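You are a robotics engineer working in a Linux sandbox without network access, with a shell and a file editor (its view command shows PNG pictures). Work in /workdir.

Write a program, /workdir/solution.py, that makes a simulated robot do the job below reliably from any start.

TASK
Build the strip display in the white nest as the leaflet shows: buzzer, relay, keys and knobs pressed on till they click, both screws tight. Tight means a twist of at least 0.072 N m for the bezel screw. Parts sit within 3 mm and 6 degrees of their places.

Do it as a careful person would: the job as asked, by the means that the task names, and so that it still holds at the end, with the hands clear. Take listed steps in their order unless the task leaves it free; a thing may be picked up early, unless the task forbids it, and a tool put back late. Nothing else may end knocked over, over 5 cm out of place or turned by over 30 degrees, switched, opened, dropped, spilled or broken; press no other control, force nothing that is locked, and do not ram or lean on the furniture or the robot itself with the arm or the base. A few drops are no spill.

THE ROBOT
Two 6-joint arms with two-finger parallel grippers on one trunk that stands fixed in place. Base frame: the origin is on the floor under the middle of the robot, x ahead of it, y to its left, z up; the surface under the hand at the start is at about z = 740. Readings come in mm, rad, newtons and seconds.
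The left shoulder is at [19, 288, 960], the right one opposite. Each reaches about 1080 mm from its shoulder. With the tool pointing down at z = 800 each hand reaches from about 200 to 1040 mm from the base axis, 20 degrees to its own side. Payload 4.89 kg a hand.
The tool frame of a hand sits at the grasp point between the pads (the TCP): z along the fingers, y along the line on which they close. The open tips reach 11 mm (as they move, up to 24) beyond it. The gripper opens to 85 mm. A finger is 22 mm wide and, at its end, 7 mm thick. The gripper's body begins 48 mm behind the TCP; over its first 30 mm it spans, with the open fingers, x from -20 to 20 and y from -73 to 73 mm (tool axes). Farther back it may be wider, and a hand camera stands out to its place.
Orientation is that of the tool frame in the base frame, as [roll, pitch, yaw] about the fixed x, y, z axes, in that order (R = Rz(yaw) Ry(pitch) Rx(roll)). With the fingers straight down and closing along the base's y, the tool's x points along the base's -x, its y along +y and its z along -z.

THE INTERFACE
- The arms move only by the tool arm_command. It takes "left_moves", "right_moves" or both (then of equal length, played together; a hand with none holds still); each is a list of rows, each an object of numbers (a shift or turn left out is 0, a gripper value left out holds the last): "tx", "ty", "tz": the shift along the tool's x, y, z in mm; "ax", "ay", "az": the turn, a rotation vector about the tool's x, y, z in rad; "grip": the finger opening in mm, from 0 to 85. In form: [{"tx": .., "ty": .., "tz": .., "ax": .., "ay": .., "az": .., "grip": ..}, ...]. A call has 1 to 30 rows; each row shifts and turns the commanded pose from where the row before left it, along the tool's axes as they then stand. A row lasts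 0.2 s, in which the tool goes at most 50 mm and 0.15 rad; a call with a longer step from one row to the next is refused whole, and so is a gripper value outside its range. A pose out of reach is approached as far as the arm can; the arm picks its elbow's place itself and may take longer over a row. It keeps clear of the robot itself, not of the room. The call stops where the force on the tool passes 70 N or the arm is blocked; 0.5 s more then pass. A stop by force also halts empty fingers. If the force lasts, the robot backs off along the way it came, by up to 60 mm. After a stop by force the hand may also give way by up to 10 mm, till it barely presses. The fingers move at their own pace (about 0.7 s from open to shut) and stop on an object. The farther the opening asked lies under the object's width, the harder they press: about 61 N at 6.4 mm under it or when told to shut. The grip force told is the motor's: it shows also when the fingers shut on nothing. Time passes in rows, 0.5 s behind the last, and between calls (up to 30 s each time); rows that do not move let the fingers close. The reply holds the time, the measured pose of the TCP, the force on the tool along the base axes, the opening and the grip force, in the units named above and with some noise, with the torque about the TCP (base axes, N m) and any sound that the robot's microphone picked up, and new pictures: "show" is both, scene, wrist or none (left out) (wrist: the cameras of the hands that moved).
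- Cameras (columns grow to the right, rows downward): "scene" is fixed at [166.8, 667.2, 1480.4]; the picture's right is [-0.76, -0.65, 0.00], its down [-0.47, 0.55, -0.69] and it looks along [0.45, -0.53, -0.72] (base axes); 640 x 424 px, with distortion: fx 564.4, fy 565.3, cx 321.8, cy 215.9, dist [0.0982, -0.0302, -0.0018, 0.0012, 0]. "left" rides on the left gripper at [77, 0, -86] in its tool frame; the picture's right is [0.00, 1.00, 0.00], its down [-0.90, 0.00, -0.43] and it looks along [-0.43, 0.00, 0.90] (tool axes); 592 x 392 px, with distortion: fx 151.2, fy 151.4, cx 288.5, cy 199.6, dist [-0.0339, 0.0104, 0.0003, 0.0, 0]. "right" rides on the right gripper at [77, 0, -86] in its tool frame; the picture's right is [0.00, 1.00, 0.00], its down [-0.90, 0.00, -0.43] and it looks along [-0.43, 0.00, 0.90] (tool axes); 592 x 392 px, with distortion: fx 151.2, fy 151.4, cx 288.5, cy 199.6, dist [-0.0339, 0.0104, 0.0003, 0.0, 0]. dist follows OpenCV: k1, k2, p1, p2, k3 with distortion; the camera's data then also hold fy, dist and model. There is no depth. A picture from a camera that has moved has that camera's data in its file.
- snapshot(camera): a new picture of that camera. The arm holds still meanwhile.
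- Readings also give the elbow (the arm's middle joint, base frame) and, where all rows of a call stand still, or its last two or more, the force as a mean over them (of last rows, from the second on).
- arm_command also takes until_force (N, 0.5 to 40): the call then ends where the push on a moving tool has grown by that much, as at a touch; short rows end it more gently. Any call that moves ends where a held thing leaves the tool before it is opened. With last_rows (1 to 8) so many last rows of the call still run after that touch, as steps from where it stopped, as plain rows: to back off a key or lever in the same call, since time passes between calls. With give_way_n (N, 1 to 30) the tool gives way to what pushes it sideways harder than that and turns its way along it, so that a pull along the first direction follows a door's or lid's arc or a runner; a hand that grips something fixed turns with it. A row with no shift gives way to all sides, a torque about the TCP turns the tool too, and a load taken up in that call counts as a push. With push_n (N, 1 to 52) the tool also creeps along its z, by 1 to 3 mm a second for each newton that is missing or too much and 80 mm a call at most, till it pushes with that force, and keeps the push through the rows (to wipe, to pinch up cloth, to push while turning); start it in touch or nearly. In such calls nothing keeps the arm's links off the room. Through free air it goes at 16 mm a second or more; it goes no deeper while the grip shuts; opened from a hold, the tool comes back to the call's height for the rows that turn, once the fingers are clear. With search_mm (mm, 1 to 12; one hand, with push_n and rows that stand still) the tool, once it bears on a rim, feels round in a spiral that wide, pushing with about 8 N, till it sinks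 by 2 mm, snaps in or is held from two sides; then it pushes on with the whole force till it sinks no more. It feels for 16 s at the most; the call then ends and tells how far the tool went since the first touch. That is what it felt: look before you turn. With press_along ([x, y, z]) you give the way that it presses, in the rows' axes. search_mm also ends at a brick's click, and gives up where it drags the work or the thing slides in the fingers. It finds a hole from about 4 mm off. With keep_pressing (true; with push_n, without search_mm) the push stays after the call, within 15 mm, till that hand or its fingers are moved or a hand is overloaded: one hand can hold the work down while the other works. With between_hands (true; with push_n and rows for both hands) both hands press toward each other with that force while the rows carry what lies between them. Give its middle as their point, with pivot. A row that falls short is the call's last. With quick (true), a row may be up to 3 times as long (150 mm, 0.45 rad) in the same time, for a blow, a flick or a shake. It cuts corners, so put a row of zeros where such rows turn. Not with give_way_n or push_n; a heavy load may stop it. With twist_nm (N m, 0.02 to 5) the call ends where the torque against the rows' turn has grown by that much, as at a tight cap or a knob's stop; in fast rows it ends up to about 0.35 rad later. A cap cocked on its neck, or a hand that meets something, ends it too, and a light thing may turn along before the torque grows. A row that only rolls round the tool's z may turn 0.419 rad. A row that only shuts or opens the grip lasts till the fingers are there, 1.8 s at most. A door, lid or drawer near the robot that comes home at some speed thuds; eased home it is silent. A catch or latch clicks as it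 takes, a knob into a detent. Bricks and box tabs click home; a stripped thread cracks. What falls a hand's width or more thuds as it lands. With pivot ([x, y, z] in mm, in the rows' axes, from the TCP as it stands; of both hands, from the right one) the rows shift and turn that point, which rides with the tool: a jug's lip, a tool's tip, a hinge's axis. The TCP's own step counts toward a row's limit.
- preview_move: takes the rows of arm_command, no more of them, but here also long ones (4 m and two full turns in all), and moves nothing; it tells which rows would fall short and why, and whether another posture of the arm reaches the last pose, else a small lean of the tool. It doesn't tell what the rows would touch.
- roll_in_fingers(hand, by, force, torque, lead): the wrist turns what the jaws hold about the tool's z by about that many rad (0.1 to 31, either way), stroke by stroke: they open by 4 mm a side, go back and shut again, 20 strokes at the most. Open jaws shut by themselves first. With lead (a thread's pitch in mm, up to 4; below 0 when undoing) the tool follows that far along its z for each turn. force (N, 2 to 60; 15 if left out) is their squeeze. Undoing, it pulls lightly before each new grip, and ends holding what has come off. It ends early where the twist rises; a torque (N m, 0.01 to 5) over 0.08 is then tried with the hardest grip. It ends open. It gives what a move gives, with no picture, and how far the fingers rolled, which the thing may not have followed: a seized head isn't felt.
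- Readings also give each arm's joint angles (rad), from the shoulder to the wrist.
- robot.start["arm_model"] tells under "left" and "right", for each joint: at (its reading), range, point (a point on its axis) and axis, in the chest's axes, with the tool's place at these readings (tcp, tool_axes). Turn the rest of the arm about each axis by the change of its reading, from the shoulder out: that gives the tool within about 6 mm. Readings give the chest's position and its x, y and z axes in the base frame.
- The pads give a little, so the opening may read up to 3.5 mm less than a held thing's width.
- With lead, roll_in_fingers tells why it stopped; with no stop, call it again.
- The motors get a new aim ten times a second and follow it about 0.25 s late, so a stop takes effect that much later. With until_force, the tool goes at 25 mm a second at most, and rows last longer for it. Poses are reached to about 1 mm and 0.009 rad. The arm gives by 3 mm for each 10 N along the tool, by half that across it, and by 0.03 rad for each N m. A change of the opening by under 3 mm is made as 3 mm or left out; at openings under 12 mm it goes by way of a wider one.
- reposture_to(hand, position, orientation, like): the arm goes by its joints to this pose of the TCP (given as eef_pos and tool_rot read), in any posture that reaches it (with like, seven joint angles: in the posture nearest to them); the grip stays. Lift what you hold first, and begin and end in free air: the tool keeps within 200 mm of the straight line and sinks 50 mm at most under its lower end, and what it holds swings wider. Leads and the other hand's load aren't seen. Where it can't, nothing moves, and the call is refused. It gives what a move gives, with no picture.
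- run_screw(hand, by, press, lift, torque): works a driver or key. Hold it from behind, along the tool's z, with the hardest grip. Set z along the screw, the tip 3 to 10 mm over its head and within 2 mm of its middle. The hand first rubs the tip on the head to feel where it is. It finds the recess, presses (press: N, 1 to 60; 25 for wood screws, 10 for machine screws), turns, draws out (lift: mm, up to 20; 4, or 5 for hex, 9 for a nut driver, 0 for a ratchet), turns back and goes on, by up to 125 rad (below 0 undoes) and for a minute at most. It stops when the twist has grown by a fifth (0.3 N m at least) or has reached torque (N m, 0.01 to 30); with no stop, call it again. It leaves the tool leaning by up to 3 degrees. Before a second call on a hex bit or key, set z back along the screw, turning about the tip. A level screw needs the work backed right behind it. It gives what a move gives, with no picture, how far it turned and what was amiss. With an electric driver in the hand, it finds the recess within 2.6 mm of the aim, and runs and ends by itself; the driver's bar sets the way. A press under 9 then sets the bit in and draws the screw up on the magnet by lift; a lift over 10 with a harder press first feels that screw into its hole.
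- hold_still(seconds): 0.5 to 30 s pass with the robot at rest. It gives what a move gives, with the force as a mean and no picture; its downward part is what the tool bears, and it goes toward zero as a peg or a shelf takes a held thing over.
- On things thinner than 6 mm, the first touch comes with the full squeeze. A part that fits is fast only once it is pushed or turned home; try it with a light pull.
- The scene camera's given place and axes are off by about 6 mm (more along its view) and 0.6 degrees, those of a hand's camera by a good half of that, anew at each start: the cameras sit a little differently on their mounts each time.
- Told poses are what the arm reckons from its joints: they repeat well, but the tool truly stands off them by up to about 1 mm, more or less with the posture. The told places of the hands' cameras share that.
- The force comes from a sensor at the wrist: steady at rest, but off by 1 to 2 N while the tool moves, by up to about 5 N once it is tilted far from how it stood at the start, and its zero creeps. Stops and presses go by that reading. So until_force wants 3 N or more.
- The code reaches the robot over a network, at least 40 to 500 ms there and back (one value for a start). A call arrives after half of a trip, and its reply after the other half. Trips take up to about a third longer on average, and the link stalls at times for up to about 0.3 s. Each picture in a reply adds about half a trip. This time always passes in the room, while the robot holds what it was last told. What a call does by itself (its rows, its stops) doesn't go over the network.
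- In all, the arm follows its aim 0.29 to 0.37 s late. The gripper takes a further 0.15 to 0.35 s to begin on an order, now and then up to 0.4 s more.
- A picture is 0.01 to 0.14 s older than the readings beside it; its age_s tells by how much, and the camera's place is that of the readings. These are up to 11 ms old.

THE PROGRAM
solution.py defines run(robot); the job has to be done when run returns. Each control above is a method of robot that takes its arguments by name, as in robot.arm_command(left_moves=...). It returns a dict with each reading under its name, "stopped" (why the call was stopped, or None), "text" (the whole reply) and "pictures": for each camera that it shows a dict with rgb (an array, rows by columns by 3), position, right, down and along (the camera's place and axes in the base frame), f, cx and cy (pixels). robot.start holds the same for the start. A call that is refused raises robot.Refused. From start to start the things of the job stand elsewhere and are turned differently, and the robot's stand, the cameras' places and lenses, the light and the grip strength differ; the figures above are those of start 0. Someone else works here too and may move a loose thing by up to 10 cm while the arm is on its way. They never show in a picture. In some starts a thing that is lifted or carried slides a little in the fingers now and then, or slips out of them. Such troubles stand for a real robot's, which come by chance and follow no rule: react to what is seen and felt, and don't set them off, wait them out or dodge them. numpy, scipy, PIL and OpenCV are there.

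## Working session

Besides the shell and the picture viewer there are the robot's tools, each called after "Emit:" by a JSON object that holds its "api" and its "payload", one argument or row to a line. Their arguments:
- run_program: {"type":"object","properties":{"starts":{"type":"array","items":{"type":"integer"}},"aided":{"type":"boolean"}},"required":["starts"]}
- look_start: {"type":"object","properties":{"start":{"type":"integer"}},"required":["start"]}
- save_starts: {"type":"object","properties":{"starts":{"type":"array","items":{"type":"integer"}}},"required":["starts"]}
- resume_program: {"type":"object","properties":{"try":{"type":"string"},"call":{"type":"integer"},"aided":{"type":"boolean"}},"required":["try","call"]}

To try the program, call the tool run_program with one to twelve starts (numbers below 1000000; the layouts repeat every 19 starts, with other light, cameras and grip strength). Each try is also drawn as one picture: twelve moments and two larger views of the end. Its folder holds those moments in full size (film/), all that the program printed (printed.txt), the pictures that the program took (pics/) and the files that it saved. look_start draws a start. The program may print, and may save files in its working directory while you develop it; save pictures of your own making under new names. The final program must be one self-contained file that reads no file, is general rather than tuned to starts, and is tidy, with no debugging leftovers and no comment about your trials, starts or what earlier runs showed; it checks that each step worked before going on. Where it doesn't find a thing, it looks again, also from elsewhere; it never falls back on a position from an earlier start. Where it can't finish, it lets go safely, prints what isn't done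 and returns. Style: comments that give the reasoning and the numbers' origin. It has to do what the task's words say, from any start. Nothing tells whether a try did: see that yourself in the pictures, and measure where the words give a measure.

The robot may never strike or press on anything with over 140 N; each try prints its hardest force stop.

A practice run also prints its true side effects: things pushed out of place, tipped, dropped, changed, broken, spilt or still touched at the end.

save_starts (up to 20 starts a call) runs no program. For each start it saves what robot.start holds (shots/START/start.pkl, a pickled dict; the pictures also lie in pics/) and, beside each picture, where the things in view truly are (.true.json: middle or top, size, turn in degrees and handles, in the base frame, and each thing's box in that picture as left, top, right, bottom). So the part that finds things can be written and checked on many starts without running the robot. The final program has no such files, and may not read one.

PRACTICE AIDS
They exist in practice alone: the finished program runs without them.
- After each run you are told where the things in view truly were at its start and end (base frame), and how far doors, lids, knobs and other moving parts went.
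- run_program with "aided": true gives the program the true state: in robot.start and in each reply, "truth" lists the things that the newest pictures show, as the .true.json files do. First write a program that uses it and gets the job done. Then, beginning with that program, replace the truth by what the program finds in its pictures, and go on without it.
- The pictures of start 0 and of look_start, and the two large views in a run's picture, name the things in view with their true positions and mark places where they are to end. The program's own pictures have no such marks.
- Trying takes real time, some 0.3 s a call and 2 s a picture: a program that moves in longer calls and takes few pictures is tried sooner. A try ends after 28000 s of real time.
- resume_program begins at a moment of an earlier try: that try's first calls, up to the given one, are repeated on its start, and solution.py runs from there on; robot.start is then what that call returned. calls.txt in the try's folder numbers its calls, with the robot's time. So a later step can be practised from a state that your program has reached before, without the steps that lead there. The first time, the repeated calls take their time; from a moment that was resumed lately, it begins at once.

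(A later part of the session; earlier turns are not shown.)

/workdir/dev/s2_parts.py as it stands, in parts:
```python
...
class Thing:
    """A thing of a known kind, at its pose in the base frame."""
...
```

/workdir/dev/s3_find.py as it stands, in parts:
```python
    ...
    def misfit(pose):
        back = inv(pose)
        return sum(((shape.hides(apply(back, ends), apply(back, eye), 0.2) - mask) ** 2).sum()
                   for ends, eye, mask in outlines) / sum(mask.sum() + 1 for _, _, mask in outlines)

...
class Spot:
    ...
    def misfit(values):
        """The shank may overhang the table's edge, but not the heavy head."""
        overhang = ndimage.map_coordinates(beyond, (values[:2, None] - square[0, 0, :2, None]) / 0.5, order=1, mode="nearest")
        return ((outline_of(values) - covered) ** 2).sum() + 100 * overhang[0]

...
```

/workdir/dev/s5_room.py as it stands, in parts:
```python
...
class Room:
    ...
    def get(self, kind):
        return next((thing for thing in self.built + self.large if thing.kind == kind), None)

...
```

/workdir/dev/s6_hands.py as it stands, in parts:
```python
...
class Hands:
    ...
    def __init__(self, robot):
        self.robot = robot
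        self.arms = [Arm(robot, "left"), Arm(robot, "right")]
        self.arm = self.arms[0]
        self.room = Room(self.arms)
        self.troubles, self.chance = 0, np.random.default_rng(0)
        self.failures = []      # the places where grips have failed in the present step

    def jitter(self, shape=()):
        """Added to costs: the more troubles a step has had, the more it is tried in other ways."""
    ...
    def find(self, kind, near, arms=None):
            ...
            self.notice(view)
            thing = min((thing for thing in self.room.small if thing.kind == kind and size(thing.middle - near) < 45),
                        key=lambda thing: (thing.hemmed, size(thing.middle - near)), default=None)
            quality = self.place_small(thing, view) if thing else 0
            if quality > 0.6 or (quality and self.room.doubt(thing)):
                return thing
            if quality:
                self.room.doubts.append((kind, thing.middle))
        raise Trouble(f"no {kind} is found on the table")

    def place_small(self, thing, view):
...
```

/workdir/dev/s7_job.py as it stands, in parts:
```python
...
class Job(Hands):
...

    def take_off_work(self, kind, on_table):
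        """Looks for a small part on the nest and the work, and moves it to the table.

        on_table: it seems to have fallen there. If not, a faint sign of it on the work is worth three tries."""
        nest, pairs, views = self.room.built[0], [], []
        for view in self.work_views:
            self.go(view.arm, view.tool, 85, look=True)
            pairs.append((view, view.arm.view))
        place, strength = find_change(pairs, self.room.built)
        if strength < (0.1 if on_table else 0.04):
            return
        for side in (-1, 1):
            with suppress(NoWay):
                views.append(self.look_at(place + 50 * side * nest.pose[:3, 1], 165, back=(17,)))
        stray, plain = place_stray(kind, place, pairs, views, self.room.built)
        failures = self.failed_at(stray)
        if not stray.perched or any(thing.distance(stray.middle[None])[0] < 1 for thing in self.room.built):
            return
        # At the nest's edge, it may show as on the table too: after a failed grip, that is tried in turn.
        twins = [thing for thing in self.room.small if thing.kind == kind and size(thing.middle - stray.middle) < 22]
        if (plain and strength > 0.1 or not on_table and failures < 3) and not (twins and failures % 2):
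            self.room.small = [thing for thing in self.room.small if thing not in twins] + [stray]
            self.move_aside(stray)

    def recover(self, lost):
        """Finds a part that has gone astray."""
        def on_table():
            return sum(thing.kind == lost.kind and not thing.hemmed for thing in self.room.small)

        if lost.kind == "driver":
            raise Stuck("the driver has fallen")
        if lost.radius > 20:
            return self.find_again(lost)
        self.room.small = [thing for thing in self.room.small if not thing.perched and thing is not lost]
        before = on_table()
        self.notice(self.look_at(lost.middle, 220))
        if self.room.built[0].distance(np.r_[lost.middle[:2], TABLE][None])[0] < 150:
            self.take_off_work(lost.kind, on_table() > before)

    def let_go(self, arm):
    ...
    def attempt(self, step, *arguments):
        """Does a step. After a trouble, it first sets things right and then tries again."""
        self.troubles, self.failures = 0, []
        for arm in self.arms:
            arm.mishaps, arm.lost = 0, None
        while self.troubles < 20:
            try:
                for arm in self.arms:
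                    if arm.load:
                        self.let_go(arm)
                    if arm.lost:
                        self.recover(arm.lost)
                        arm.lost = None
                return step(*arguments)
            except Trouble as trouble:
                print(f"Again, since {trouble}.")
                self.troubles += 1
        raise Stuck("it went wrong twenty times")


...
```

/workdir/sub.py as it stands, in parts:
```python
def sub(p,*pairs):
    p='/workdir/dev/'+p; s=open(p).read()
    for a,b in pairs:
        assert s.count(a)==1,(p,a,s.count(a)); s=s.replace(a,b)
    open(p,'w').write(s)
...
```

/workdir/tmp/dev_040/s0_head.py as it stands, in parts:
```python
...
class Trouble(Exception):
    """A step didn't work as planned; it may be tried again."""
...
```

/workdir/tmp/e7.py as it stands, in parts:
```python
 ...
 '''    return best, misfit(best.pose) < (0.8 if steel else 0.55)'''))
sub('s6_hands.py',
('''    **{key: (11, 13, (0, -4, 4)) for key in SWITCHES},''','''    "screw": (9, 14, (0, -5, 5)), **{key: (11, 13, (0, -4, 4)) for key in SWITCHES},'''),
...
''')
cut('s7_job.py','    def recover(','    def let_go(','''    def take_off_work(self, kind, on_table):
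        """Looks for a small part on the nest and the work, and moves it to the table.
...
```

```bash
cd /workdir && cat dev/s3_find.py; cat dev/off2.py
```

```text
# ----------------------------------------------------------------------------------------------
# Finding things in pictures
# ----------------------------------------------------------------------------------------------

# The large things, in the order in which they are sought: the height, length and width of the face that
# shows from above, and its tint (the screen's glass mirrors the lamps, so it has none).
LARGE = {
    "nest": (12, 299, 95, WHITE), "block": (70, 190, 70, None), "leaflet": (0, 30, 418, WHITE),
    "bezel": (25, 248, 58, BLACK), "board": (2, 208, 43, GREEN), "housing": (10, 242, 50, GREY),
    "holder": (13, 90, 40, WHITE), "screen": (8, 114, 43, None),
}

# Coloured spots that tell one end of a thing from the other.
MARKS = {
    "nest": [((-128.5, 0, 12), ORANGE)], "housing": [((-127.5, 0, 8), ORANGE)],
    "board": [((50, 12, 5), RED), ((50, -12, 5), BLUE)],
    "block": [((-DRIVER_X, 0, z), RED) for z in (125, 170, 220)] + [((DRIVER_X, 0, z), YELLOW) for z in (125, 180)],
}


def bareness(tint):
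    """1 on the bare table, also in a shadow, and 0 on anything else."""
    return np.exp(-(size(tint[..., 1:]) / 0.14) ** 2 - (np.minimum(tint[..., 0] + 0.3, 0) / 0.3) ** 2)


def likeness(tint, colour):
    return np.exp(-size((tint - colour) / (0.45, 0.25, 0.2)) ** 2)


def shows_colour(tint, colour):
    """1 where the tint has that strong hue, however light or dark; 0 on grey and on other hues."""
    hue, wanted = (tint - GREY)[..., 1:], unit(np.subtract(colour, GREY)[1:])
    return np.clip(hue @ wanted / 0.35 - 0.2, 0, 1) * np.clip((unit(hue) @ wanted - 0.85) / 0.1, 0, 1) * (bareness(tint) < 0.3)


def find_table(views):
    """The table's outline, as half planes (nx, ny, d): nx x + ny y < d on the table."""
    points = grid((620, 0), (450, 700), 3, TABLE)
    tint, seen = plan_view(views, points)
    labels, count = ndimage.label(ndimage.binary_opening(seen & (bareness(tint) > 0.45), iterations=4))
    if not count:
        raise Trouble("the table isn't seen")
    bare = points[labels == np.bincount(labels[labels > 0]).argmax()][:, :2]
    corners = cv2.approxPolyDP(cv2.convexHull(bare.astype(np.float32)), 5, True)[:, 0]
    normals = unit(np.roll(corners, -1, 0) - corners) @ np.array([[0, -1], [1, 0]])
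    return np.c_[normals, (normals * corners).sum(1)]


def inward(outline, points):
    """How far inside the table's outline these points lie."""
    return (outline[:, 2] - np.asarray(points)[..., :2] @ outline[:, :2].T).min(-1)


def best_places(layers, cells, period):
    """The best few (score, row, column, yaw) for a pattern. layers: maps that are to be high, each with the
    function that says where, given points in the pattern's axes. cells: the maps' grid round the origin."""
    best, best_yaw = np.zeros(layers[0][0].shape, np.float32), np.zeros(layers[0][0].shape)
    for yaw in np.arange(0, period, 0.07):
        score, turned = 1, apply(at(yaw=-yaw), cells)[..., :2]
        for values, where in layers:
            mask = where(turned).astype(np.float32)
            score = score * cv2.filter2D(values.astype(np.float32), -1, mask / mask.sum(), borderType=cv2.BORDER_CONSTANT)
        best_yaw[score > best] = yaw
        best = np.maximum(best, score)
    peaks = np.argwhere((best == ndimage.maximum_filter(best, 15)) & (best > max(0.06, 0.6 * best.max())))
    return sorted(((best[i, j], i, j, best_yaw[i, j]) for i, j in peaks), reverse=True)[:3]


def marks_match(thing, views):
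    """How well the thing's coloured spots show where they should, from 0 to 1."""
    spots = [(apply(thing.pose, [point]), colour) for point, colour in MARKS.get(thing.kind, ())]
    found = [shows_colour(view.tint_at(p)[0], colour) for view in views for p, colour in spots if view.shows(p)[0]]
    return np.mean(found) if found else 0.0


def find_large(kind, views, known, outline, middle=(620, 0), half=(420, 680)):
    """The large thing of that kind, standing on the table in that area; None if it isn't there."""
    height, length, width, colour = LARGE[kind]
    points = grid(middle, half, 4, TABLE + height)
    tint, seen = plan_view(views, points, known)
    bare, depth = bareness(tint), inward(outline, points)
    filled = (1 - bare) * (1 if colour is None else 0.3 + 0.7 * likeness(tint, colour))

    def outside(p):     # of the leaflet, only the foot of the face counts
        return (np.abs(p - (length / 2 if kind == "leaflet" else 0, 0)) - (length / 2, width / 2)).max(-1)

    def ring(p):
        return (np.abs(outside(p) - 9) < 5) & (p[..., 0] < (length if kind == "leaflet" else np.inf))

    layers = [(np.where(depth < -10, 0, np.where(seen, filled, 0.2)), lambda p: outside(p) < -1),
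              (np.where(seen & (depth > 0), bare, 0.7), ring)]
    if kind == "block":
        # Only where a driver stands does its colour show at every height.
        levels = [plan_view(views, grid(middle, half, 4, TABLE + z))[0] for z in (125, 155, 185)]
        red, yellow = (np.mean([shows_colour(level, c) for level in levels], 0) for c in (RED, YELLOW))
        layers[1:] = [(red, lambda p: size(p + (DRIVER_X, 0)) < 20), (yellow, lambda p: size(p - (DRIVER_X, 0)) < 15)]
    cells = grid((0, 0), 4 * (math.hypot(length, width) // 8 + 6), 4, 0)
    best, best_score = None, 0.9
    for match, i, j, yaw in best_places(layers, cells, 2 * PI if kind in ("leaflet", "block") else PI):
        near = sorted(views, key=lambda view: size(view.eye[:2] - points[i, j, :2]))[:3]
        for turn in (0, PI) if kind in ("nest", "bezel", "board", "housing") else (0,):
            thing = Thing(kind, at(*points[i, j, :2], TABLE, yaw + turn))
            motion, found = align([thing], near, known, on_plane(6, 0.06), (5, 3, 2, 1.5))
            thing.pose = motion @ thing.pose
            thing.pose[2, 3] = TABLE
            score = match + found.share + 0.5 * marks_match(thing, near)
            taken = any(other.radius > 20 and other.distance(thing.middle[None])[0] < 3 for other in known)
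            if score > best_score and found.count > 30 and not taken:
                best, best_score = thing, score
    return best


def find_fallen(last, views, known, chance):
    """A large part near where it was last, also where it rests askew on other things; None if it isn't there."""
    kind = last.kind
    height, length, width, colour = LARGE[kind]
    tall = [thing for thing in known if thing.kind in ("block", "driver", "leaflet")]
    cells = grid((0, 0), 4 * (math.hypot(length, width) // 8 + 6), 4, 0)

    def outside(p):
        return (np.abs(p) - (length / 2, width / 2)).max(-1)

    def laid_on(pose, reaches):
        thing = Thing(kind, pose)
        motion, found = align([thing], views, known, (6, 6, 8, 0.15, 0.08, 0.06), reaches, pose)
        thing.pose = motion @ pose
        # Edges that other things hide can't speak against a pose, so the more are hidden, the less it counts.
        shown = min(1, found.count / len(views) / len(thing.shape.points))
        if not thing.upright or thing.corners[:, 2].min() < TABLE - 8:
            return 0, thing
        return found.share * shown ** 0.4 + 0.3 * marks_match(thing, views), thing

    poses = [last.pose]
    for lift in range(5, 60, 10):       # the work is 55 mm high
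        points = grid(last.middle, 280, 4, TABLE + height + lift)
        tint, seen = plan_view(views, points, tall)
        maps = [np.where(seen, likeness(tint, colour or GLASS) * (1 - bareness(tint)), 0.2)]
        if lift < 10:       # glare may hide its colour, but it shows on the table all the same
            tint, seen = plan_view(views, points, known)
            maps.append(np.where(seen, 1 - bareness(tint), 0.3))
        for like in maps:
            layers = [(like, lambda p: outside(p) < -1), (1 - like, lambda p: np.abs(outside(p) - 9) < 5)]
            poses += [at(*points[i, j, :2], TABLE + lift, yaw) for _, i, j, yaw in best_places(layers, cells, PI)]
    fits = [laid_on(pose, (8, 6, 4, 3, 2, 1.5)) for pose in poses]
    # Near the right place a wrong slope or the wrong end fits fairly too: the best fits are shaken and laid on anew.
    for shake in np.linspace(1.5, 0.4, 200):
        fits.sort(key=lambda pair: -pair[0])
        pose = fits[int(chance.exponential(3 * shake)) % len(fits)][1].pose @ at(yaw=PI * (chance.random() < 0.3))
        new = laid_on(pose @ frame(*shake * chance.normal(0, ((10, 3, 4), (0.2, 0.02, 0.02)))), (4, 2.5, 1.5, 1.5))
        twins = [pair for pair in fits if size(pair[1].corners - new[1].corners).max() < 4]
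        fits = [pair for pair in fits if pair not in twins] + [max(twins + [new], key=lambda pair: pair[0])]
    score, best = max(fits, key=lambda pair: pair[0])
    log("   fallen", best.middle, best.pose[2, :2], round(score, 2))
    if best.corners[:, 2].max() < TABLE + best.shape.bounds[1][2] + 3.5:
        best.pose = at(*best.pose[:2, 3], TABLE, heading(best.pose[:3, 0]))       # it lies flat on the table
    return best if score > 0.7 else None


def tops_under(points, things):
    """These points of a grid, each set on the highest of the upright things under it, or on the table."""
    top = np.full(points.shape[:-1], TABLE)
    for thing in things:
        xy = apply(inv(thing.pose), points)[..., :2]
        solids = [(box_distance(xy, box[:2], box[3:5]) == 0, box[5]) for box in thing.shape.boxes]
        solids += [(size(xy - (x, y)) < radius, z) for x, y, _, z, radius in thing.shape.cylinders]
        for inside, z in solids:
            top[inside] = np.maximum(top[inside], thing.pose[2, 3] + z)
    return np.dstack([points[..., :2], top])


def change(pair, points):
    """How much two pictures from one place differ at these points."""
    return size((pair[1].tint_at(points) - pair[0].tint_at(points)) * (1, 1.5, 1.5))


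def find_change(pairs, built):
    """The place just over the nest or the work where most has changed, and by how much.

    pairs: two pairs of pictures, each from one place, from before and after a small part fell."""
    surface = tops_under(apply(built[0].pose, grid((0, 0), (160, 56), 1, 0)), built)
    points = np.array([surface + (0, 0, z) for z in (3, 6, 9, 12)])
    # Thin lines are left out: they show where the work has shifted a little.
    both = ndimage.grey_opening(np.min([change(pair, points) for pair in pairs], 0), (1, 3, 3))
    both = ndimage.gaussian_filter(np.minimum(both, 0.5), (0, 3, 3)) * (surface[..., 2] > TABLE)
    log("   stray", points[np.unravel_index(both.argmax(), both.shape)], both.max())
    return points[np.unravel_index(both.argmax(), both.shape)], both.max()


def place_stray(kind, place, pairs, views, built):
    """The small part at that place, in any posture, and whether the change plainly has its shape.

    What has changed in the pairs is its outline from two sides. Its edges are then laid on the other views too."""
    steel = kind == "screw"     # it has no steady edges, so its height is taken from what it lies on
    if steel:
        place = tops_under(place[None, None], built)[0, 0] + (0, 0, 3.5)
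    around, shape, outlines = grid(place, 24, 1, place[2]).reshape(-1, 3), SHAPES[kind], []
    views = views + [after for _, after in pairs]
    for pair in pairs:
        # Colours bleed, so the outline lies where the change is half of that on the part itself.
        changed = change(pair, around)
        if steel:       # on a dark ground it shows bright, and what has darkened is its shadow
            was, now = (view.tint_at(around)[:, 0] for view in pair)
            changed = np.minimum(changed, 0.5) * ((was > -0.4) | (now > was))
        mask = np.clip(4 * changed / max(0.15, np.percentile(changed[size(around - place) < 7], 75)) - 1.5, 0, 1)
        seen = pair[1].shows(around + 0.03 * (pair[1].eye - around), built, 0.5)        # 4 mm up, just before the part
        outlines.append((pair[1].on_level(around[seen], TABLE), pair[1].eye, mask[seen]))

    def misfit(pose):
        back = inv(pose)
        return sum(((shape.hides(apply(back, ends), apply(back, eye), 0.2) - mask) ** 2).sum()
                   for ends, eye, mask in outlines) / sum(mask.sum() + 1 for _, _, mask in outlines)

    def refined(pose):
        pose = shifted(pose, place - Thing(kind, pose).middle)
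        shift = optimize.minimize(lambda shift: misfit(shifted(pose, shift)), np.zeros(3), method="Nelder-Mead", options={
            "initial_simplex": np.vstack([np.zeros(3), np.diag([3, 3, 3 * (not steel)])]), "xatol": 0.3, "fatol": 0.005}).x
        thing, share = Thing(kind, shifted(pose, shift)), 0
        if not steel:
            motion, found = align([thing], views, built, (1, 1, 2, 0.1, 0.1, 0.1), (2.5, 1.5, 1.5))
            thing.pose, share = motion @ thing.pose, found.share
        DBG.append((misfit(thing.pose), share, thing)) if "DBG" in globals() else 0
        return misfit(thing.pose) - 0.5 * share + 0.05 * (0.2 < abs(thing.pose[2, 2]) < 0.97), thing      # few rest askew

    yaws = np.arange(0, 2 * PI, PI / 12)
    halves = yaws if steel else yaws[:12]
    poses = [at(yaw=yaw) for yaw in (halves if kind == "relay" else [0])] + [at(yaw=yaw) @ LYING[kind] for yaw in halves]
    poses += [at(yaw=yaw) @ pitched(slope) for yaw in yaws[::2] for slope in (0.55, 1.1)]
    best = min(map(refined, poses), key=lambda pair: pair[0])[1]
    log("  placed", best.middle, best.pose[:3, 2], round(misfit(best.pose), 2))
    return best, misfit(best.pose) < (0.8 if steel else 0.55)


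@dataclass
class Spot:
    """A patch on the table that isn't the table's colour."""
    place: np.ndarray
    yaw: float
    length: float
    width: float
    tint: np.ndarray
    cut: float          # the share of its rim that borders on something hidden

    @property
    def kind(self):
        """What small part it looks like, if any. The limits lie half way between the parts' tints and sizes."""
        light, warm, green = self.tint
        if self.length > 38 or (green > 0.15 and warm < 0.55):
            return None
        if warm < -0.25:
            return "blue key"
        if green < -0.18 and warm > 0.3:
            return "red key"
        if warm > 0.42 - 0.3 * min(light, 0):
            return "relay" if green > 0.12 * warm else "spacer"
        if self.width > max(16.5, 0.82 * self.length):
            return "knob"
        if light < -0.55 and self.width > max(6, 0.45 * self.length):
            return "buzzer"
        if light > -0.2 and warm > 0.19 and self.width > 9.5:
            return "white key"
        return "screw" if warm > 0.05 and self.length < 28 else None

    @property
    def strange(self):
        """Too large for a small part, and no shadow."""
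        return self.length > 38 and self.width > 14 and size(self.tint[1:]) > 0.15


def hull_of(bare):
    """The table is convex, so the hull of its bare part leaves out the floor beyond its edge."""
    corners = cv2.convexHull(np.argwhere(bare)[:, ::-1].astype(np.int32))
    return cv2.fillConvexPoly(np.zeros(bare.shape, np.uint8), corners, 1) > 0


def find_spots(view, known, outline):
    """The patches that a picture shows beside the known things, strongest colour first."""
    height = view.eye[2] - TABLE
    step = height / 170                                     # about a pixel
    points = grid(view.eye, 1.2 * height, step, TABLE + 5)  # half way up a small part
    tint, seen = plan_view([view], points)
    seen[seen] = view.shows(view.on_level(points[seen], TABLE), known, 1 + 1.5 * step)
    smooth = cv2.GaussianBlur(tint, (0, 0), 0.8)
    # A thing differs from the table in hue (1 for a grey one), or is darker than any shadow.
    strength = np.maximum(size(smooth[..., 1:]) / GREY[1], -2 * smooth[..., 0] - 0.9)
    bare = ndimage.binary_opening(seen & (strength < 0.3) & (inward(outline, points) > -10), iterations=2)
    if bare.sum() < 100:
        return []
    free = seen & ndimage.binary_erosion(hull_of(bare))
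    border = ~ndimage.binary_erosion(seen)
    peaks = free & (strength == ndimage.maximum_filter(np.where(free, strength, 0), 5)) & (strength > 0.22)
    hue, spots = unit(smooth[..., 1:]), []

    def spread_from(seed, where):
        labels, _ = ndimage.label(free & where)
        return ndimage.binary_fill_holes(labels == labels[seed])

    for seed in sorted(map(tuple, np.argwhere(peaks)), key=lambda seed: -strength[seed]):
        if not free[seed]:
            continue
        patch = spread_from(seed, strength > 0.5 * min(strength[seed], 0.9))
        if size(smooth[seed][1:]) > 0.45:
            # A coloured thing ends where its own hue does. A mere dot of colour is the black buzzer's brass.
            coloured = spread_from(seed, (hue @ hue[seed] > 0.85) & (strength > 0.5 * strength[seed]))
            if coloured.sum() * step ** 2 > 60 or np.median(smooth[patch, 0]) > -0.6:
                patch = coloured
        area, inner = patch.sum() * step ** 2, ndimage.distance_transform_edt(patch)
        free &= ~ndimage.binary_dilation(patch, iterations=4)       # colours bleed by a few pixels
        if area > 20 and inner.max() > 1.2:
            xy = points[patch][:, :2]
            spread, axes = np.linalg.eigh(np.cov(xy.T))
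            spots.append(Spot(xy.mean(0), heading(axes[:, 1]), math.sqrt(12 * spread[1]), (2 * inner.max() - 1) * step,
                              np.median(tint[inner > 0.3 * inner.max()], 0), border[inner == 1].mean()))
    return spots


def place_screw(view, spot, covers):
    """A lying screw's pose near that spot, and how well it fits (0 to 1).

    Its bright steel has no steady edges, so its outline is laid on how much of the table's blue is covered."""
    square = grid(spot, 25, 0.5, TABLE + 3.8)
    tint = view.tint_at(square)
    blue = np.exp(tint[..., 0]) * (1 - tint[..., 1] / GREY[1])
    covered = np.clip((0.65 - blue) / 0.4, 0, 1)        # a shadow takes a third of the blue at most
    seen = view.shows(view.on_level(square.reshape(-1, 3), TABLE), covers, 1.5).reshape(blue.shape)
    bare = ndimage.binary_opening((covered < 0.2) & (bareness(tint) > 0.4) | ~seen, iterations=3)
    table = hull_of(bare) if bare.any() else bare
    beyond = 0.5 * ndimage.distance_transform_edt(~table)
    points, covered = square[seen & table], covered[seen & table]
    xy = points[:, :2]
    near = covered * (size(xy - spot[:2]) < 14)
    if near.sum() < 20:
        return at(*spot[:2], TABLE) @ LYING["screw"], 0.0

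    def outline_of(values):
        """The lens blurs the head's corners off: it shows as an oval of 7 x 8.4 mm."""
        along, across = apply(inv(at(*values[:2], 0, values[2])), points)[:, :2].T
        head = 3.8 * (np.hypot((along + 0.8) / 3.5, across / 4.2) - 1)
        return np.clip(0.5 - np.minimum(head, np.maximum(abs(along + 9) - 9, abs(across) - 2)) / 1.2, 0, 1)

    def misfit(values):
        """The shank may overhang the table's edge, but not the heavy head."""
        overhang = ndimage.map_coordinates(beyond, (values[:2, None] - square[0, 0, :2, None]) / 0.5, order=1, mode="nearest")
        return ((outline_of(values) - covered) ** 2).sum() + 100 * overhang[0]

    def refined(yaw):
        first = np.r_[middle + 6 * np.array([math.cos(yaw), math.sin(yaw)]), yaw]
        return optimize.minimize(misfit, first, method="Nelder-Mead", options={
            "initial_simplex": first + np.vstack([np.zeros(3), np.diag([1.5, 1.5, 0.15])]), "xatol": 0.01, "fatol": 0.1})

    middle = near @ xy / near.sum()
    longest = heading(np.linalg.eigh(np.cov(xy.T, aweights=near))[1][:, 1])
    best = min(refined(longest), refined(longest + PI), key=lambda result: result.fun).x
    model, close = outline_of(best), size(xy - best[:2] + 7 * np.array([math.cos(best[2]), math.sin(best[2])])) < 15
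    overlap = np.minimum(model, covered)[close].sum() / (np.maximum(model, covered)[close].sum() + 1)
    return at(*best[:2], TABLE, best[2]) @ LYING["screw"], overlap


def place_again(thing, view, covers):
    """Lays a thing that rests on the table on a new picture. Gives its pose and how well it fits (0 to 1)."""
    covers = [cover for cover in covers if cover is not thing]
    if thing.kind == "screw":
        return place_screw(view, thing.middle, covers)
    motion, found = align([thing], [view], covers, on_plane(2, 0.1 if thing.radius < 20 else 0.03))
    pose = motion @ thing.pose
    pose[2, 3] = thing.pose[2, 3]
    return pose, found.share * min(1, found.count / 20)


def postures(kind, place, yaw):
    """The ways in which a small part may rest with its middle there, the likelier ones first."""
    yaws = yaw + np.arange(0, PI, PI / 6)
    upright = [at(*place[:2], TABLE, a) for a in (yaws if kind == "relay" else [0])]
    lying = [at(*place[:2], TABLE, a) @ LYING[kind] for a in yaws]
    return lying[:1] if kind == "screw" else lying + upright if kind in SWITCHES else upright + lying


"offline helpers for the real program"
import pickle,glob,sys,os,json,time
for f in sorted(glob.glob('/workdir/dev/s[0-9]*.py')): exec(compile(open(f).read(),f,'exec'))
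exec(open('/workdir/dev/dbg.py').read())
VERB=True
def log(*a):
    if VERB: print(*a)
_s=open('/workdir/dev/off.py').read()
exec(_s[_s.index('def stack'):_s.index('def ortho')]); exec(_s[_s.index('def truth_of'):])
if 'TOLD_MOUNT' not in globals(): TOLD_MOUNT = np.array([[0, -0.9024, -0.431, 76.8], [1, 0, 0, 0], [0, -0.431, 0.9024, -86.3], [0, 0, 0, 1]])
class FakeArm:
    def __init__(s,side): s.side=side; s.mount=TOLD_MOUNT.copy(); s.offset=np.zeros(3)
def tapeviews(run,arms=None):
    arms=arms or {s:FakeArm(s) for s in ('left','right')}; out={}
    for n,e in enumerate(read_tape(os.path.basename(glob.glob('/workdir/runs/'+run)[0]))):
        if isinstance(e[2],str): continue
        r=unpack(e[2])
        for side,p in r['pictures'].items():
            if side=='scene' or n==0: continue
            u,_,vt=np.linalg.svd(np.array([p['right'],p['down'],p['along']],float).T); T=np.eye(4); T[:3,:3]=u@vt@TOLD_MOUNT[:3,:3].T; T[:3,3]=r[side+'_eef_pos']
            out[n]=View(p,arms[side],T,r[side+'_finger_gap'])
    return out
def survey_views(s): return list(tapeviews('02[34]_start%d'%s).values())
def draw(view,things,s=2,roi=None,covers=()):
    roi=roi or (0,0,592,392); im=cv2.resize(view.rgb[roi[1]:roi[3],roi[0]:roi[2],::-1].astype(np.uint8),None,fx=s,fy=s,interpolation=cv2.INTER_CUBIC); C=inv(view.pose)
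    for t in things:
        uv=seen_edges(view,t.shape,C@t.pose,[(view.hand,inv(view.arm.mount))]+[(c.shape,C@c.pose) for c in covers if c is not t])[2]
        for p in (uv-roi[:2]+.5)*s-.5: cv2.circle(im,(int(round(p[0]*16)),int(round(p[1]*16))),12,(255,0,255),-1,cv2.LINE_AA,4)
    return im
print=builtins.print

class St:
    "state of a run just before call n's reply was used; s.view = that call's picture"
    cache={}
    def __init__(s,run,n):
        run=os.path.basename(glob.glob('/workdir/runs/'+run)[0])
        if run not in St.cache:
            S={}
            with open('/workdir/runs/%s/state.pkl'%run,'rb') as f:
                try:
                    while True: k,v=pickle.load(f); S[k]=v
                except EOFError: pass
            arms={k:FakeArm(k) for k in ('left','right')}
            for k,a in arms.items(): a.mount,a.offset=S[max(S)]['arms'][k][:2]
            St.cache[run]=S,tapeviews(run,arms),arms
        S,s.views,s.arms=St.cache[run]; d=S[max(k for k in S if k<=n)]; s.outline=d['outline']; s.view=s.views.get(n)
        s.large,s.small,s.built=([Thing(*t) for t in d[g]] for g in ('large','small','built')); s.load=None
        if s.view:
            _,_,kind,s.hold=d['arms'][s.view.arm.side]
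            if kind: s.load=Thing(kind,s.view.tool@s.hold)
        s.things=s.large+s.small+s.built+([s.load] if s.load else [])
    def get(s,kind): return next(t for t in s.built+s.things if t.kind==kind)
def ortho(view,T,w,h,s):
    a=(np.arange(int(w*s))+.5)/s-w/2; b=h/2-(np.arange(int(h*s))+.5)/s
    P=np.stack(np.broadcast_arrays(a[None],b[:,None],0.),-1)
    return np.clip(sample(view.rgb,view.project(apply(T,P)),cv2.INTER_CUBIC),0,255)[...,::-1].astype(np.uint8).copy()
exec(_s[_s.index('def bundle'):_s.index('def getview')])
exec(open('/workdir/tmp/recal.py').read())
def job_at(run,n):
    "a Job with the state at call n (no robot)"
    s=St(run,n); run=os.path.basename(glob.glob('/workdir/runs/'+run)[0]); T=read_tape(run)
    class Rb: start=unpack(T[0][2])
    J=Job(Rb); R=J.room; R.outline,R.large,R.small,R.built=s.outline,s.large,s.small,s.built
    for a in J.arms:
        a.mount,a.offset=s.arms[a.side].mount,s.arms[a.side].offset; a.take(unpack(T[n][2])); a.aim=a.pose
    J.arm=max(J.arms,key=lambda a:size((a.pose-a.home)[:3,3])); return J,s
class LazyTape:
    def __init__(s,run):
        s.path='/workdir/runs/%s/tape.pkl'%run; ix='/workdir/tmp/ix_%s.pkl'%run
        if os.path.exists(ix): s.ix=pickle.load(open(ix,'rb')); return
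        s.ix=[]
        with open(s.path,'rb') as f:
            while True:
                p=f.tell()
                try: e=pickle.load(f)
                except (EOFError,pickle.UnpicklingError): break
                s.ix.append((p,[] if isinstance(e[2],str) else [k for k in e[2]['pictures'] if k!='scene']))
        pickle.dump(s.ix,open(ix,'wb'))
    def __len__(s): return len(s.ix)
    def __getitem__(s,n):
        with open(s.path,'rb') as f: f.seek(s.ix[n][0]); return pickle.load(f)
class LazyViews:
    def __init__(s,run,arms): s.T,s.arms,s.c=LazyTape(run),arms,{}
    def __iter__(s): return iter(n for n,e in enumerate(s.T.ix) if e[1] and n)
    def __contains__(s,n): return 0<n<len(s.T) and bool(s.T.ix[n][1])
    def get(s,n): return s[n] if n in s else None
    def values(s): return [s[n] for n in s]
    def __getitem__(s,n):
        if n not in s.c:
            if len(s.c)>12: s.c.pop(next(iter(s.c)))
            r=unpack(s.T[n][2]); side=s.T.ix[n][1][0]; p=r['pictures'][side]
            u,_,vt=np.linalg.svd(np.array([p['right'],p['down'],p['along']],float).T); T=np.eye(4); T[:3,:3]=u@vt@TOLD_MOUNT[:3,:3].T; T[:3,3]=r[side+'_eef_pos']
            s.c[n]=View(p,s.arms[side],T,r[side+'_finger_gap'])
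        return s.c[n]
def tapeviews(run,arms=None): return LazyViews(os.path.basename(glob.glob('/workdir/runs/'+run)[0]),arms or {s:FakeArm(s) for s in ('left','right')})
read_tape=LazyTape
def truth_at(run,n,word):
    T=LazyTape(os.path.basename(glob.glob('/workdir/runs/'+run)[0])); return [t for t in T[n][2].get('truth') or [] if word in str(t.get('name'))]
```

```bash
cd /workdir && cp -r dev tmp/dev_041a && cat > tmp/e8.py <<'EOF'
from sub import *
sub('s6_hands.py',
('''        self.failures = []      # the places where grips have failed in the present step
''','''        self.failures = []      # the places where grips have failed in the present step
        self.missing = False    # whether the whole table has been searched in vain in the present step
'''),
('''        raise Trouble(f"no {kind} is found on the table")
''','''        self.missing, self.arm.lost = True, Thing(kind, self.room.get("nest").pose)     # it may lie on the work
        raise Trouble(f"no {kind} is found on the table")
'''))
sub('s7_job.py',
('''    def take_off_work(self, kind, on_table):
        """Looks for a small part on the nest and the work, and moves it to the table.

        on_table: it seems to have fallen there. If not, a faint sign of it on the work is worth three tries."""
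''','''    def take_off_work(self, kind):
        """Looks for a small part on the nest and the work, and moves it to the table.

        A faint sign of it is mostly a shadow: that is tried, three times, only once the table holds no such part."""
'''),
('''        if strength < (0.1 if on_table else 0.04):
''','''        if strength < (0.04 if self.missing else 0.1):
'''),
('''        if (plain and strength > 0.1 or not on_table and failures < 3) and not (twins and failures % 2):
''','''        if (plain and strength > 0.1 or self.missing and failures < 3) and not (twins and failures % 2):
'''),
('''        def on_table():
            return sum(thing.kind == lost.kind and not thing.hemmed for thing in self.room.small)

''',''),
('''        before = on_table()
''',''),
('''            self.take_off_work(lost.kind, on_table() > before)
''','''            self.take_off_work(lost.kind)
'''),
('''        self.troubles, self.failures = 0, []
''','''        self.troubles, self.failures, self.missing = 0, [], False
'''))
sub('s3_find.py',('''        DBG.append((misfit(thing.pose), share, thing)) if "DBG" in globals() else 0
''',''))
EOF
PYTHONPATH=. python3 tmp/e8.py; cat dev/s5_room.py dev/s4_arm.py
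```

```text
# ----------------------------------------------------------------------------------------------
# The room: what stands where, and ways through it
# ----------------------------------------------------------------------------------------------

ROOMY = 30.0        # a clearance counts up to this


class Room:
    def __init__(self, arms):
        self.arms, self.outline = arms, None
        self.large, self.small, self.built = [], [], []     # built: the nest and what is in it
        self.doubts = []        # (kind, place) wherever such a thing fitted badly or couldn't be taken

    @property
    def things(self):
        return self.large + self.small + self.built + [arm.load for arm in self.arms if arm.load]

    def get(self, kind):
        return next((thing for thing in self.built + self.large if thing.kind == kind), None)

    def forget(self, thing):
        for group in (self.large, self.small, self.built):
            if thing in group:
                group.remove(thing)

    def doubt(self, thing):
        return sum(kind == thing.kind and size(place - thing.middle) < 25 for kind, place in self.doubts)

    def nearest(self, kind, point):
        """The nearest of the surest things of that kind, or None. A small one that is doubted twice doesn't count."""
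        things = [thing for thing in self.large + [thing for thing in self.small if self.doubt(thing) < 2] if thing.kind == kind]
        return min(things, key=lambda thing: (self.doubt(thing), thing.hemmed, size(thing.middle - point)), default=None)

    def add(self, thing):
        """Notes a thing as resting on the table."""
        (self.small if thing.radius < 20 else self.large).append(thing)
        if thing.kind == "block" and not any(other.kind == "driver" for other in self.things):
            self.large.append(Thing("driver", thing.pose @ at(-DRIVER_X, 0, DRIVER_TIP)))

    def find_large(self, kind, views, **area):
        """Notes a large thing anew from these pictures; gives it, or None where they don't show it."""
        for old in [thing for thing in self.large if thing.kind == kind or (kind, thing.kind) == ("block", "driver")]:
            self.forget(old)
        thing = find_large(kind, views, self.things, self.outline, **area)
        if thing:
            self.add(thing)
        return thing

    def see(self, view):
        """Brings the small things that the picture shows up to date. Gives the places of strange patches."""
        solid = [thing for thing in self.things if thing not in self.small]
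        spots = [spot for spot in find_spots(view, solid, self.outline)
                 if view.slant(np.r_[spot.place, TABLE]) < 1.1 and size(spot.place) < 900]
        for thing in list(self.small):
            rim = np.r_[thing.middle[:2], TABLE] + [(9, 0, 0), (-9, 0, 0), (0, 9, 0), (0, -9, 0)]
            # A screw's shank is under two pixels wide from farther than 300 mm.
            plain = (size(thing.middle - view.eye) < (300 if thing.kind == "screw" else 600) and view.slant(rim).max() < 1
                     and view.shows(rim, [other for other in self.things if other is not thing]).all())
            if plain and not any(size(spot.place - thing.middle[:2]) < 14 for spot in spots):
                self.small.remove(thing)
        fresh = []
        for spot in sorted(spots, key=lambda spot: -spot.length * spot.width):
            if spot.kind is None or any(size(spot.place - other.middle[:2]) < other.radius + 2 for other in fresh):
                continue
            distance = size(np.r_[spot.place, TABLE] - view.eye) * (3 if spot.cut > 0.1 else 1)
            old = [other for other in self.small if size(spot.place - other.middle[:2]) < 14 and other not in fresh]
            if any(distance > 1.4 * other.seen_from for other in old):
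                fresh += old        # a better picture has placed it
                continue
            poses = postures(spot.kind, spot.place, spot.yaw)
            standing = spot.kind in SWITCHES and spot.length < 18
            fresh.append(Thing(spot.kind, poses[-1 if standing else 0], distance, spot.cut > 0.1))
            self.small = [other for other in self.small if other not in old] + fresh[-1:]
        log("   see", [(s.kind, *s.place.round().tolist(), round(s.length), round(s.width)) for s in spots if s.kind or s.strange])
        return [spot.place for spot in spots if spot.strange]

    def clearance(self, arm, poses, gap, skip=(), travel=False, spare=0.0):
        """For each tool pose, how far hand and arm stay from everything; -1 where the pose is out of reach.

        In travel the load counts too, and the finger tips have to keep off the table like all the rest."""
        poses, balls = np.array(poses), hand_balls(round(gap), not travel)
        reach, links, _ = arm.posture(poses)
        easy = reach > spare
        least = np.where(easy, ROOMY, -1.0)
        poses, links = poses[easy], links[easy]
        if travel and arm.load:
            points = apply(arm.hold, box_points(*arm.load.shape.bounds, 10))
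            balls = np.vstack([balls, np.c_[points, np.zeros(len(points))]])
        centres = np.concatenate([balls[:, :3] @ poses[:, :3, :3].transpose(0, 2, 1) + poses[:, None, :3, 3], links], 1)
        radii = np.r_[balls[:, 3], np.full(links.shape[1], LINK_RADIUS)]
        tips = np.r_[balls[:, 2] > -5, np.zeros(links.shape[1], bool)] & (not travel)
        room = np.where(tips, ROOMY, centres[..., 2] - radii - TABLE - (8 if travel else 0))
        # A wall rises behind the table, and the robot's own plate ends at x = 197, z = 800.
        room = np.minimum(room, self.outline[:, 2][self.outline[:, 0].argmax()] - centres[..., 0] - radii)
        room = np.minimum(room, np.maximum(centres[..., 0] - 200, centres[..., 2] - 805) - radii)
        for thing in self.large + self.small + self.built:
            if thing in skip:
                continue
            corners = thing.corners
            rows = np.flatnonzero(box_distance(poses[:, :3, 3], corners.min(0), corners.max(0))
                                  < (900 if corners[:, 2].max() > TABLE + 60 else 330))
            i, j = np.nonzero(centres[rows, :, 2] - radii < corners[:, 2].max() + ROOMY)
            i = rows[i]
            close = box_distance(centres[i, j], corners.min(0), corners.max(0)) - radii[j] < ROOMY
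            i, j = i[close], j[close]
            room[i, j] = np.minimum(room[i, j], thing.distance(centres[i, j]) - radii[j])
        least[easy] = np.minimum(room.min(1, initial=ROOMY), ROOMY)
        return least

    def direct_route(self, arm, start, goal, gap, skip):
        """The tool poses of a way, in three legs: up, across as low as is clear, down. Or None."""
        gaps = {round(gap), round(arm.gap)}
        spare = min(arm.posture(start[None])[0][0], 0) - 6      # last corrections may have led past the easy reach
        for floor in (45, 60, 75, 90, 110, 135, 170, 210, 250, 290, 330):
            first, last = (raised(pose, max(0, TABLE + floor - pose[2, 3])) for pose in (start, goal))
            for extra in (0, 2 * PI, -2 * PI):
                across = np.array([first] + poses_between(first, last, 15, 0.047, extra))
                if (abs(np.diff(arm.posture(across)[2])).max() > 1      # the last joint would pass its stop
                        or any(self.clearance(arm, across, g, skip, True, spare).min() < 12 for g in gaps)):
                    continue
                # The arm follows a third of a second late: a row of rest at a corner keeps it from cutting that.
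                up = poses_between(start, first, 30) + [first] if first[2, 3] > start[2, 3] + 1 else []
                down = [last] + poses_between(last, goal, 30) if last[2, 3] > goal[2, 3] else []
                if not down or self.clearance(arm, down, gap, skip, bool(arm.load), spare).min() > 0:
                    return up, poses_between(first, last, extra_roll=extra), down
        return None

    def route(self, arm, goal, gap, skip=()):
        """A way from the arm's aim. Round the robot's trunk or a tall thing, it leads over the middle of its side."""
        legs = self.direct_route(arm, arm.aim, goal, gap, skip)
        if legs:
            return legs
        via = at(560, 210 * arm.sign, 1045) @ DOWN
        second = self.direct_route(arm, via, goal, gap, skip)
        first = second and self.direct_route(arm, arm.aim, via, arm.gap, skip)
        return first and (sum(first, []) + [via] + second[0], *second[1:])

    def free_spots(self, near, reach):
        """Places on the table with that much room round them, those nearest to a point first."""
        points = grid((600, 0), (400, 480), 20, TABLE + 1).reshape(-1, 3)
        room = inward(self.outline, points)
        for thing in self.large + self.small + self.built:
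            # The hand is wider than its fingers, so tall things take more room.
            room = np.minimum(room, thing.distance(points) - (60 if thing.middle[2] > TABLE + 40 else 0))
        points, room = points[room > reach], room[room > reach]
        return points[np.argsort(size(points[:, :2] - near[:2]) - 3 * np.minimum(room, reach + 30))][:, :2]


# ----------------------------------------------------------------------------------------------
# An arm: its joints, its moves, its camera
# ----------------------------------------------------------------------------------------------

# Fingers straight down, closing along y, the camera on the side of -x.
DOWN = pitched(PI)

# The hand camera in the tool's axes as the robot's description gives it; calibration refines it.
TOLD_MOUNT = np.array([[0, -0.9024, -0.431, 76.8], [1, 0, 0, 0], [0, -0.431, 0.9024, -86.3], [0, 0, 0, 1]])
LINK_RADIUS = 66.0      # the arm's links are 58 mm thick at most; the rest is margin


@cache
def hand_balls(gap, fine):
    """The hand as points and balls (x, y, z, radius) in the tool's axes: fingers, body, camera, flange.

    fine: the points on the fingers lie so close that no pin fits between them."""
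    points = np.vstack([box_points(box[:3], box[3:], 3.6 if fine and box[5] > 0 else 7 if box[5] > -20 else 14)
                        for box in hand_shape(gap).boxes])
    balls = [(0, 0, -100, 60), (0, 0, -140, 60), (0, 0, -180, 60), (82, 0, -97, 32), (45, 0, -115, 25)]
    return np.vstack([np.c_[points, np.zeros(len(points))], balls])


def row_between(a, b):
    step = inv(a) @ b
    return dict(zip(("tx", "ty", "tz", "ax", "ay", "az"), map(float, np.r_[step[:3, 3], rotvec(step)])))


def poses_between(a, b, step=45.0, turn=0.14, extra_roll=0.0):
    """Poses on the straight way from a to b. The tool leans over by the shortest way and rolls about its
    own z; extra_roll (a full turn) sends the roll round the other way."""
    z = (inv(a) @ b)[:3, 2]
    lean = unit(np.cross((0, 0, 1), z)) * math.acos(np.clip(z[2], -1, 1))
    roll = rotvec(inv(a @ frame(turn=lean)) @ b)[2] + extra_roll
    shift = b[:3, 3] - a[:3, 3]
    n = max(1, math.ceil(max(size(shift) / step, math.hypot(size(lean), roll) / turn)))
    return [shifted(a @ frame(turn=lean * k / n) @ at(yaw=roll * k / n), shift * k / n) for k in range(1, n + 1)]


class Arm:
    """All poses here are in a frame that both arms share: the told ones less this arm's offset."""

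    def __init__(self, robot, side):
        self.robot, self.side = robot, side
        self.mount, self.offset = TOLD_MOUNT.copy(), np.zeros(3)
        self.load = self.hold = None        # the thing in the fingers, and its pose in the tool's axes
        self.lost = None                    # a part that has gone astray, about where it went
        self.sign = 1 if side == "left" else -1
        self.home = at(330, 700 * self.sign, 1100) @ DOWN       # well out of the other arm's way
        self.sounds = ""                    # all that was heard since this was last emptied
        self.mishaps = 0                    # moves that ended short, in the present step
        model = robot.start["arm_model"][side]
        points, pitch, along = np.array(model["point"]), unit(model["axis"][1]), unit(model["tool_axes"][2])
        self.shoulder = points[0] + robot.start["chest position"]
        self.upper, self.fore = size(np.cross(points[3] - points[1], pitch)), size(points[4] - points[3])
        self.wrist = (points[4] - points[5]) @ pitch, size(np.cross(points[5] - model["tcp"], along))
        self.hand_length = (model["tcp"] - points[5]) @ along
        self.aside = (points[5] - points[0]) @ pitch
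        self.take(robot.start)
        self.aim = self.pose        # the commanded pose, from which the next row starts

    def posture(self, poses):
        """For an array of tool poses, with the elbow up: by how many mm each is within easy reach, points along
        the links, and the last joint's angle."""
        along = poses[:, :3, 2]
        centre = poses[:, :3, 3] - self.hand_length * along
        x, y = (centre - self.shoulder)[:, :2].T
        swing = np.arctan2(y, x) - np.arcsin(np.clip(self.aside / np.hypot(x, y), -1, 1))
        out, pitch = np.c_[np.cos(swing), np.sin(swing), 0 * x], np.c_[-np.sin(swing), np.cos(swing), 0 * x]
        tilt = np.cross(along, pitch)
        second = centre - self.wrist[1] * unit(tilt)
        first = second + self.wrist[0] * pitch
        far, high = ((first - self.shoulder) * out).sum(1), first[:, 2] - self.shoulder[2]
        cosine = (far ** 2 + high ** 2 - self.upper ** 2 - self.fore ** 2) / (2 * self.upper * self.fore)
        bend = np.arccos(np.clip(cosine, -1, 1))
        rise = np.arctan2(high, far) - np.arctan2(self.upper * np.sin(bend), self.fore + self.upper * np.cos(bend))
        fore = out * np.cos(rise)[:, None] + np.outer(np.sin(rise), (0, 0, 1))
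        links = [centre, second, (first + second) / 2] + [first - k * self.fore * fore for k in np.linspace(0, 1, 8)]
        roll = np.arctan2((np.cross(tilt, poses[:, :3, 0]) * along).sum(1), -(tilt * poses[:, :3, 0]).sum(1))
        # Clear of the stretched and the folded elbow, the straight wrist and the last joint's stops (3.05), at
        # 200 mm to the rad. The other arm's shoulder and its home are in the way, too.
        spare = 200 * np.min([bend - 0.25, 2.7 - bend, size(tilt) - 0.35, 2.9 - abs(roll)], 0)
        spare = np.min([spare, far - 100, size((centre - self.shoulder * (1, -1, 1))[:, :2]) - 320,
                        self.sign * centre[:, 1] + 420], 0)
        return spare, np.stack(links, 1), roll

    @property
    def pose(self):
        return shifted(self.told, -self.offset)

    def take(self, reply):
        """Keeps what a reply reads for this arm."""
        self.reply, self.gap = reply, reply[self.side + "_finger_gap"]
        self.force, self.moment = (np.array(reply[self.side + name]) for name in ("_wrist_force", "_moment"))
        self.told = frame(reply[self.side + "_eef_pos"],
                          Rotation.from_euler("xyz", reply[self.side + "_tool_rot"]).as_rotvec())
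        self.squeeze = reply[self.side + "_gripper_force"]
        self.sounds += str(reply.get("heard") or "")
        picture = reply["pictures"].get(self.side)
        if picture is not None:
            # The picture tells its axes with a digit more than the tool's angles have.
            axes = np.array([picture["right"], picture["down"], picture["along"]], float).T
            self.told[:3, :3] = Rotation.from_matrix(axes @ TOLD_MOUNT[:3, :3].T).as_matrix()
            self.view = View(picture, self, self.told, self.gap)
        if self.load:
            self.load.pose = self.pose @ self.hold

    @property
    def clicked(self):
        return "snap" in self.sounds or "click" in self.sounds

    def follow(self, poses, grip=None, grip_row=0, look=False, **options):
        """Sends the tool through these poses, a row each. Gives whether a touch ended that early."""
        poses = list(poses) + ([poses[-1]] if look else [])     # a picture is up to 0.14 s old: rest a row
        while poses:
            now, poses = poses[:30], poses[30:]
            rows = [row_between(a, b) for a, b in zip([self.aim] + now, now)]
            if grip is not None and 0 <= grip_row < len(rows):
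                rows[grip_row]["grip"] = float(np.clip(grip, 0, 85))
            grip_row -= len(rows)
            show = {"show": "wrist"} if look and not poses else {}
            start = self.pose[:3, 3]
            far = size(now[-1][:3, 3] - start) > 15
            self.take(self.robot.arm_command(**{self.side + "_moves": rows}, **options, **show))
            self.aim, stop = now[-1].copy(), self.reply["stopped"]
            miss, turn = self.pose[:3, 3] - self.aim[:3, 3], rotvec(self.pose @ inv(self.aim))
            if stop or "push_n" in options or (not options and (size(miss) > 12 or size(turn) > 0.05)):
                self.resume()
                if stop and "left the tool" in stop and self.load:
                    # The arm goes on for some 80 mm before it stops.
                    self.lost, self.load, back = self.load, None, start - self.pose[:3, 3]
                    self.lost.pose = shifted(self.lost.pose, unit(back) * min(size(back), 80))
                    raise Trouble(f"the {self.lost.kind} has left the fingers")
                if not options:
                    self.mishaps += 1
                    raise Trouble(stop or "the arm fell short of its aim")
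                return bool(stop)
            if far and not options:
                # The arm stands within a step of its aim, on either side: lean the book-keeping toward it.
                self.aim[:3, 3] += (0.25 if size(miss) < 2 else 1) * miss
                self.aim[:3, :3] = (frame(turn=0.25 * turn) @ self.aim)[:3, :3]
        return False

    def resume(self):
        """After the robot has chosen its own end pose, the next row starts from there."""
        if size(rotvec(self.pose @ inv(self.aim))) > 0.012:
            self.aim = self.pose
        self.aim[:3, 3] = self.pose[:3, 3]

    def move(self, goal, step=45.0, **options):
        return self.follow(poses_between(self.aim, goal, step), **options)

    def rise(self, height, step=45.0, **options):
        return self.move(raised(self.aim, height), step, **options)

    def feel_down(self, depth, force=6.0):
        """Goes down at 6 mm a second, by that much or till it touches. Gives whether it did."""
        before = self.force[2]
        # The sensor's noise sets a stop off below 5 N. A touch in the last rows comes too late to stop them.
        return self.rise(-depth, 1.2, until_force=force) or self.force[2] - before > 3

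    def rest(self, rows=1, **options):
        return self.follow([self.aim] * rows, **options)

    def twist(self):
        """The torque about the plumb line, as a mean: a single reading scatters by 0.01 N m."""
        readings = []
        for _ in range(4):
            self.rest()
            readings.append(self.moment[2])
        return np.mean(readings)

    def push(self, force, rows=5, **options):
        """Pushes down with that force, and lets up again.

        Under a load the arm gives outward, by a fifth of what it gives upward; a push that leans toward the
        shoulder by as much comes out straight."""
        way = unit((self.shoulder - self.aim[:3, 3]) * (1, 1, 0)) * (0 if options else 0.18) - (0, 0, 1)
        self.rest(rows, push_n=force, press_along=[float(v) for v in way @ self.aim[:3, :3]], **options)
        log("   push", round(force), self.clicked, self.force, round(self.pose[2, 3], 1), (self.reply["stopped"] or "")[30:90])
        if not self.reply["stopped"]:
            # A stop by force sets the aim on this line, level with the tool. Any other line would drag the work.
            self.move(shifted(self.aim, -6 * way), 1.5, until_force=5)

    def withdraw(self):
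        """Rises from what it has pushed. The push may have left the aim up to 25 mm below the tool."""
        self.rise(30, 5, until_force=30)
        self.resume()
```

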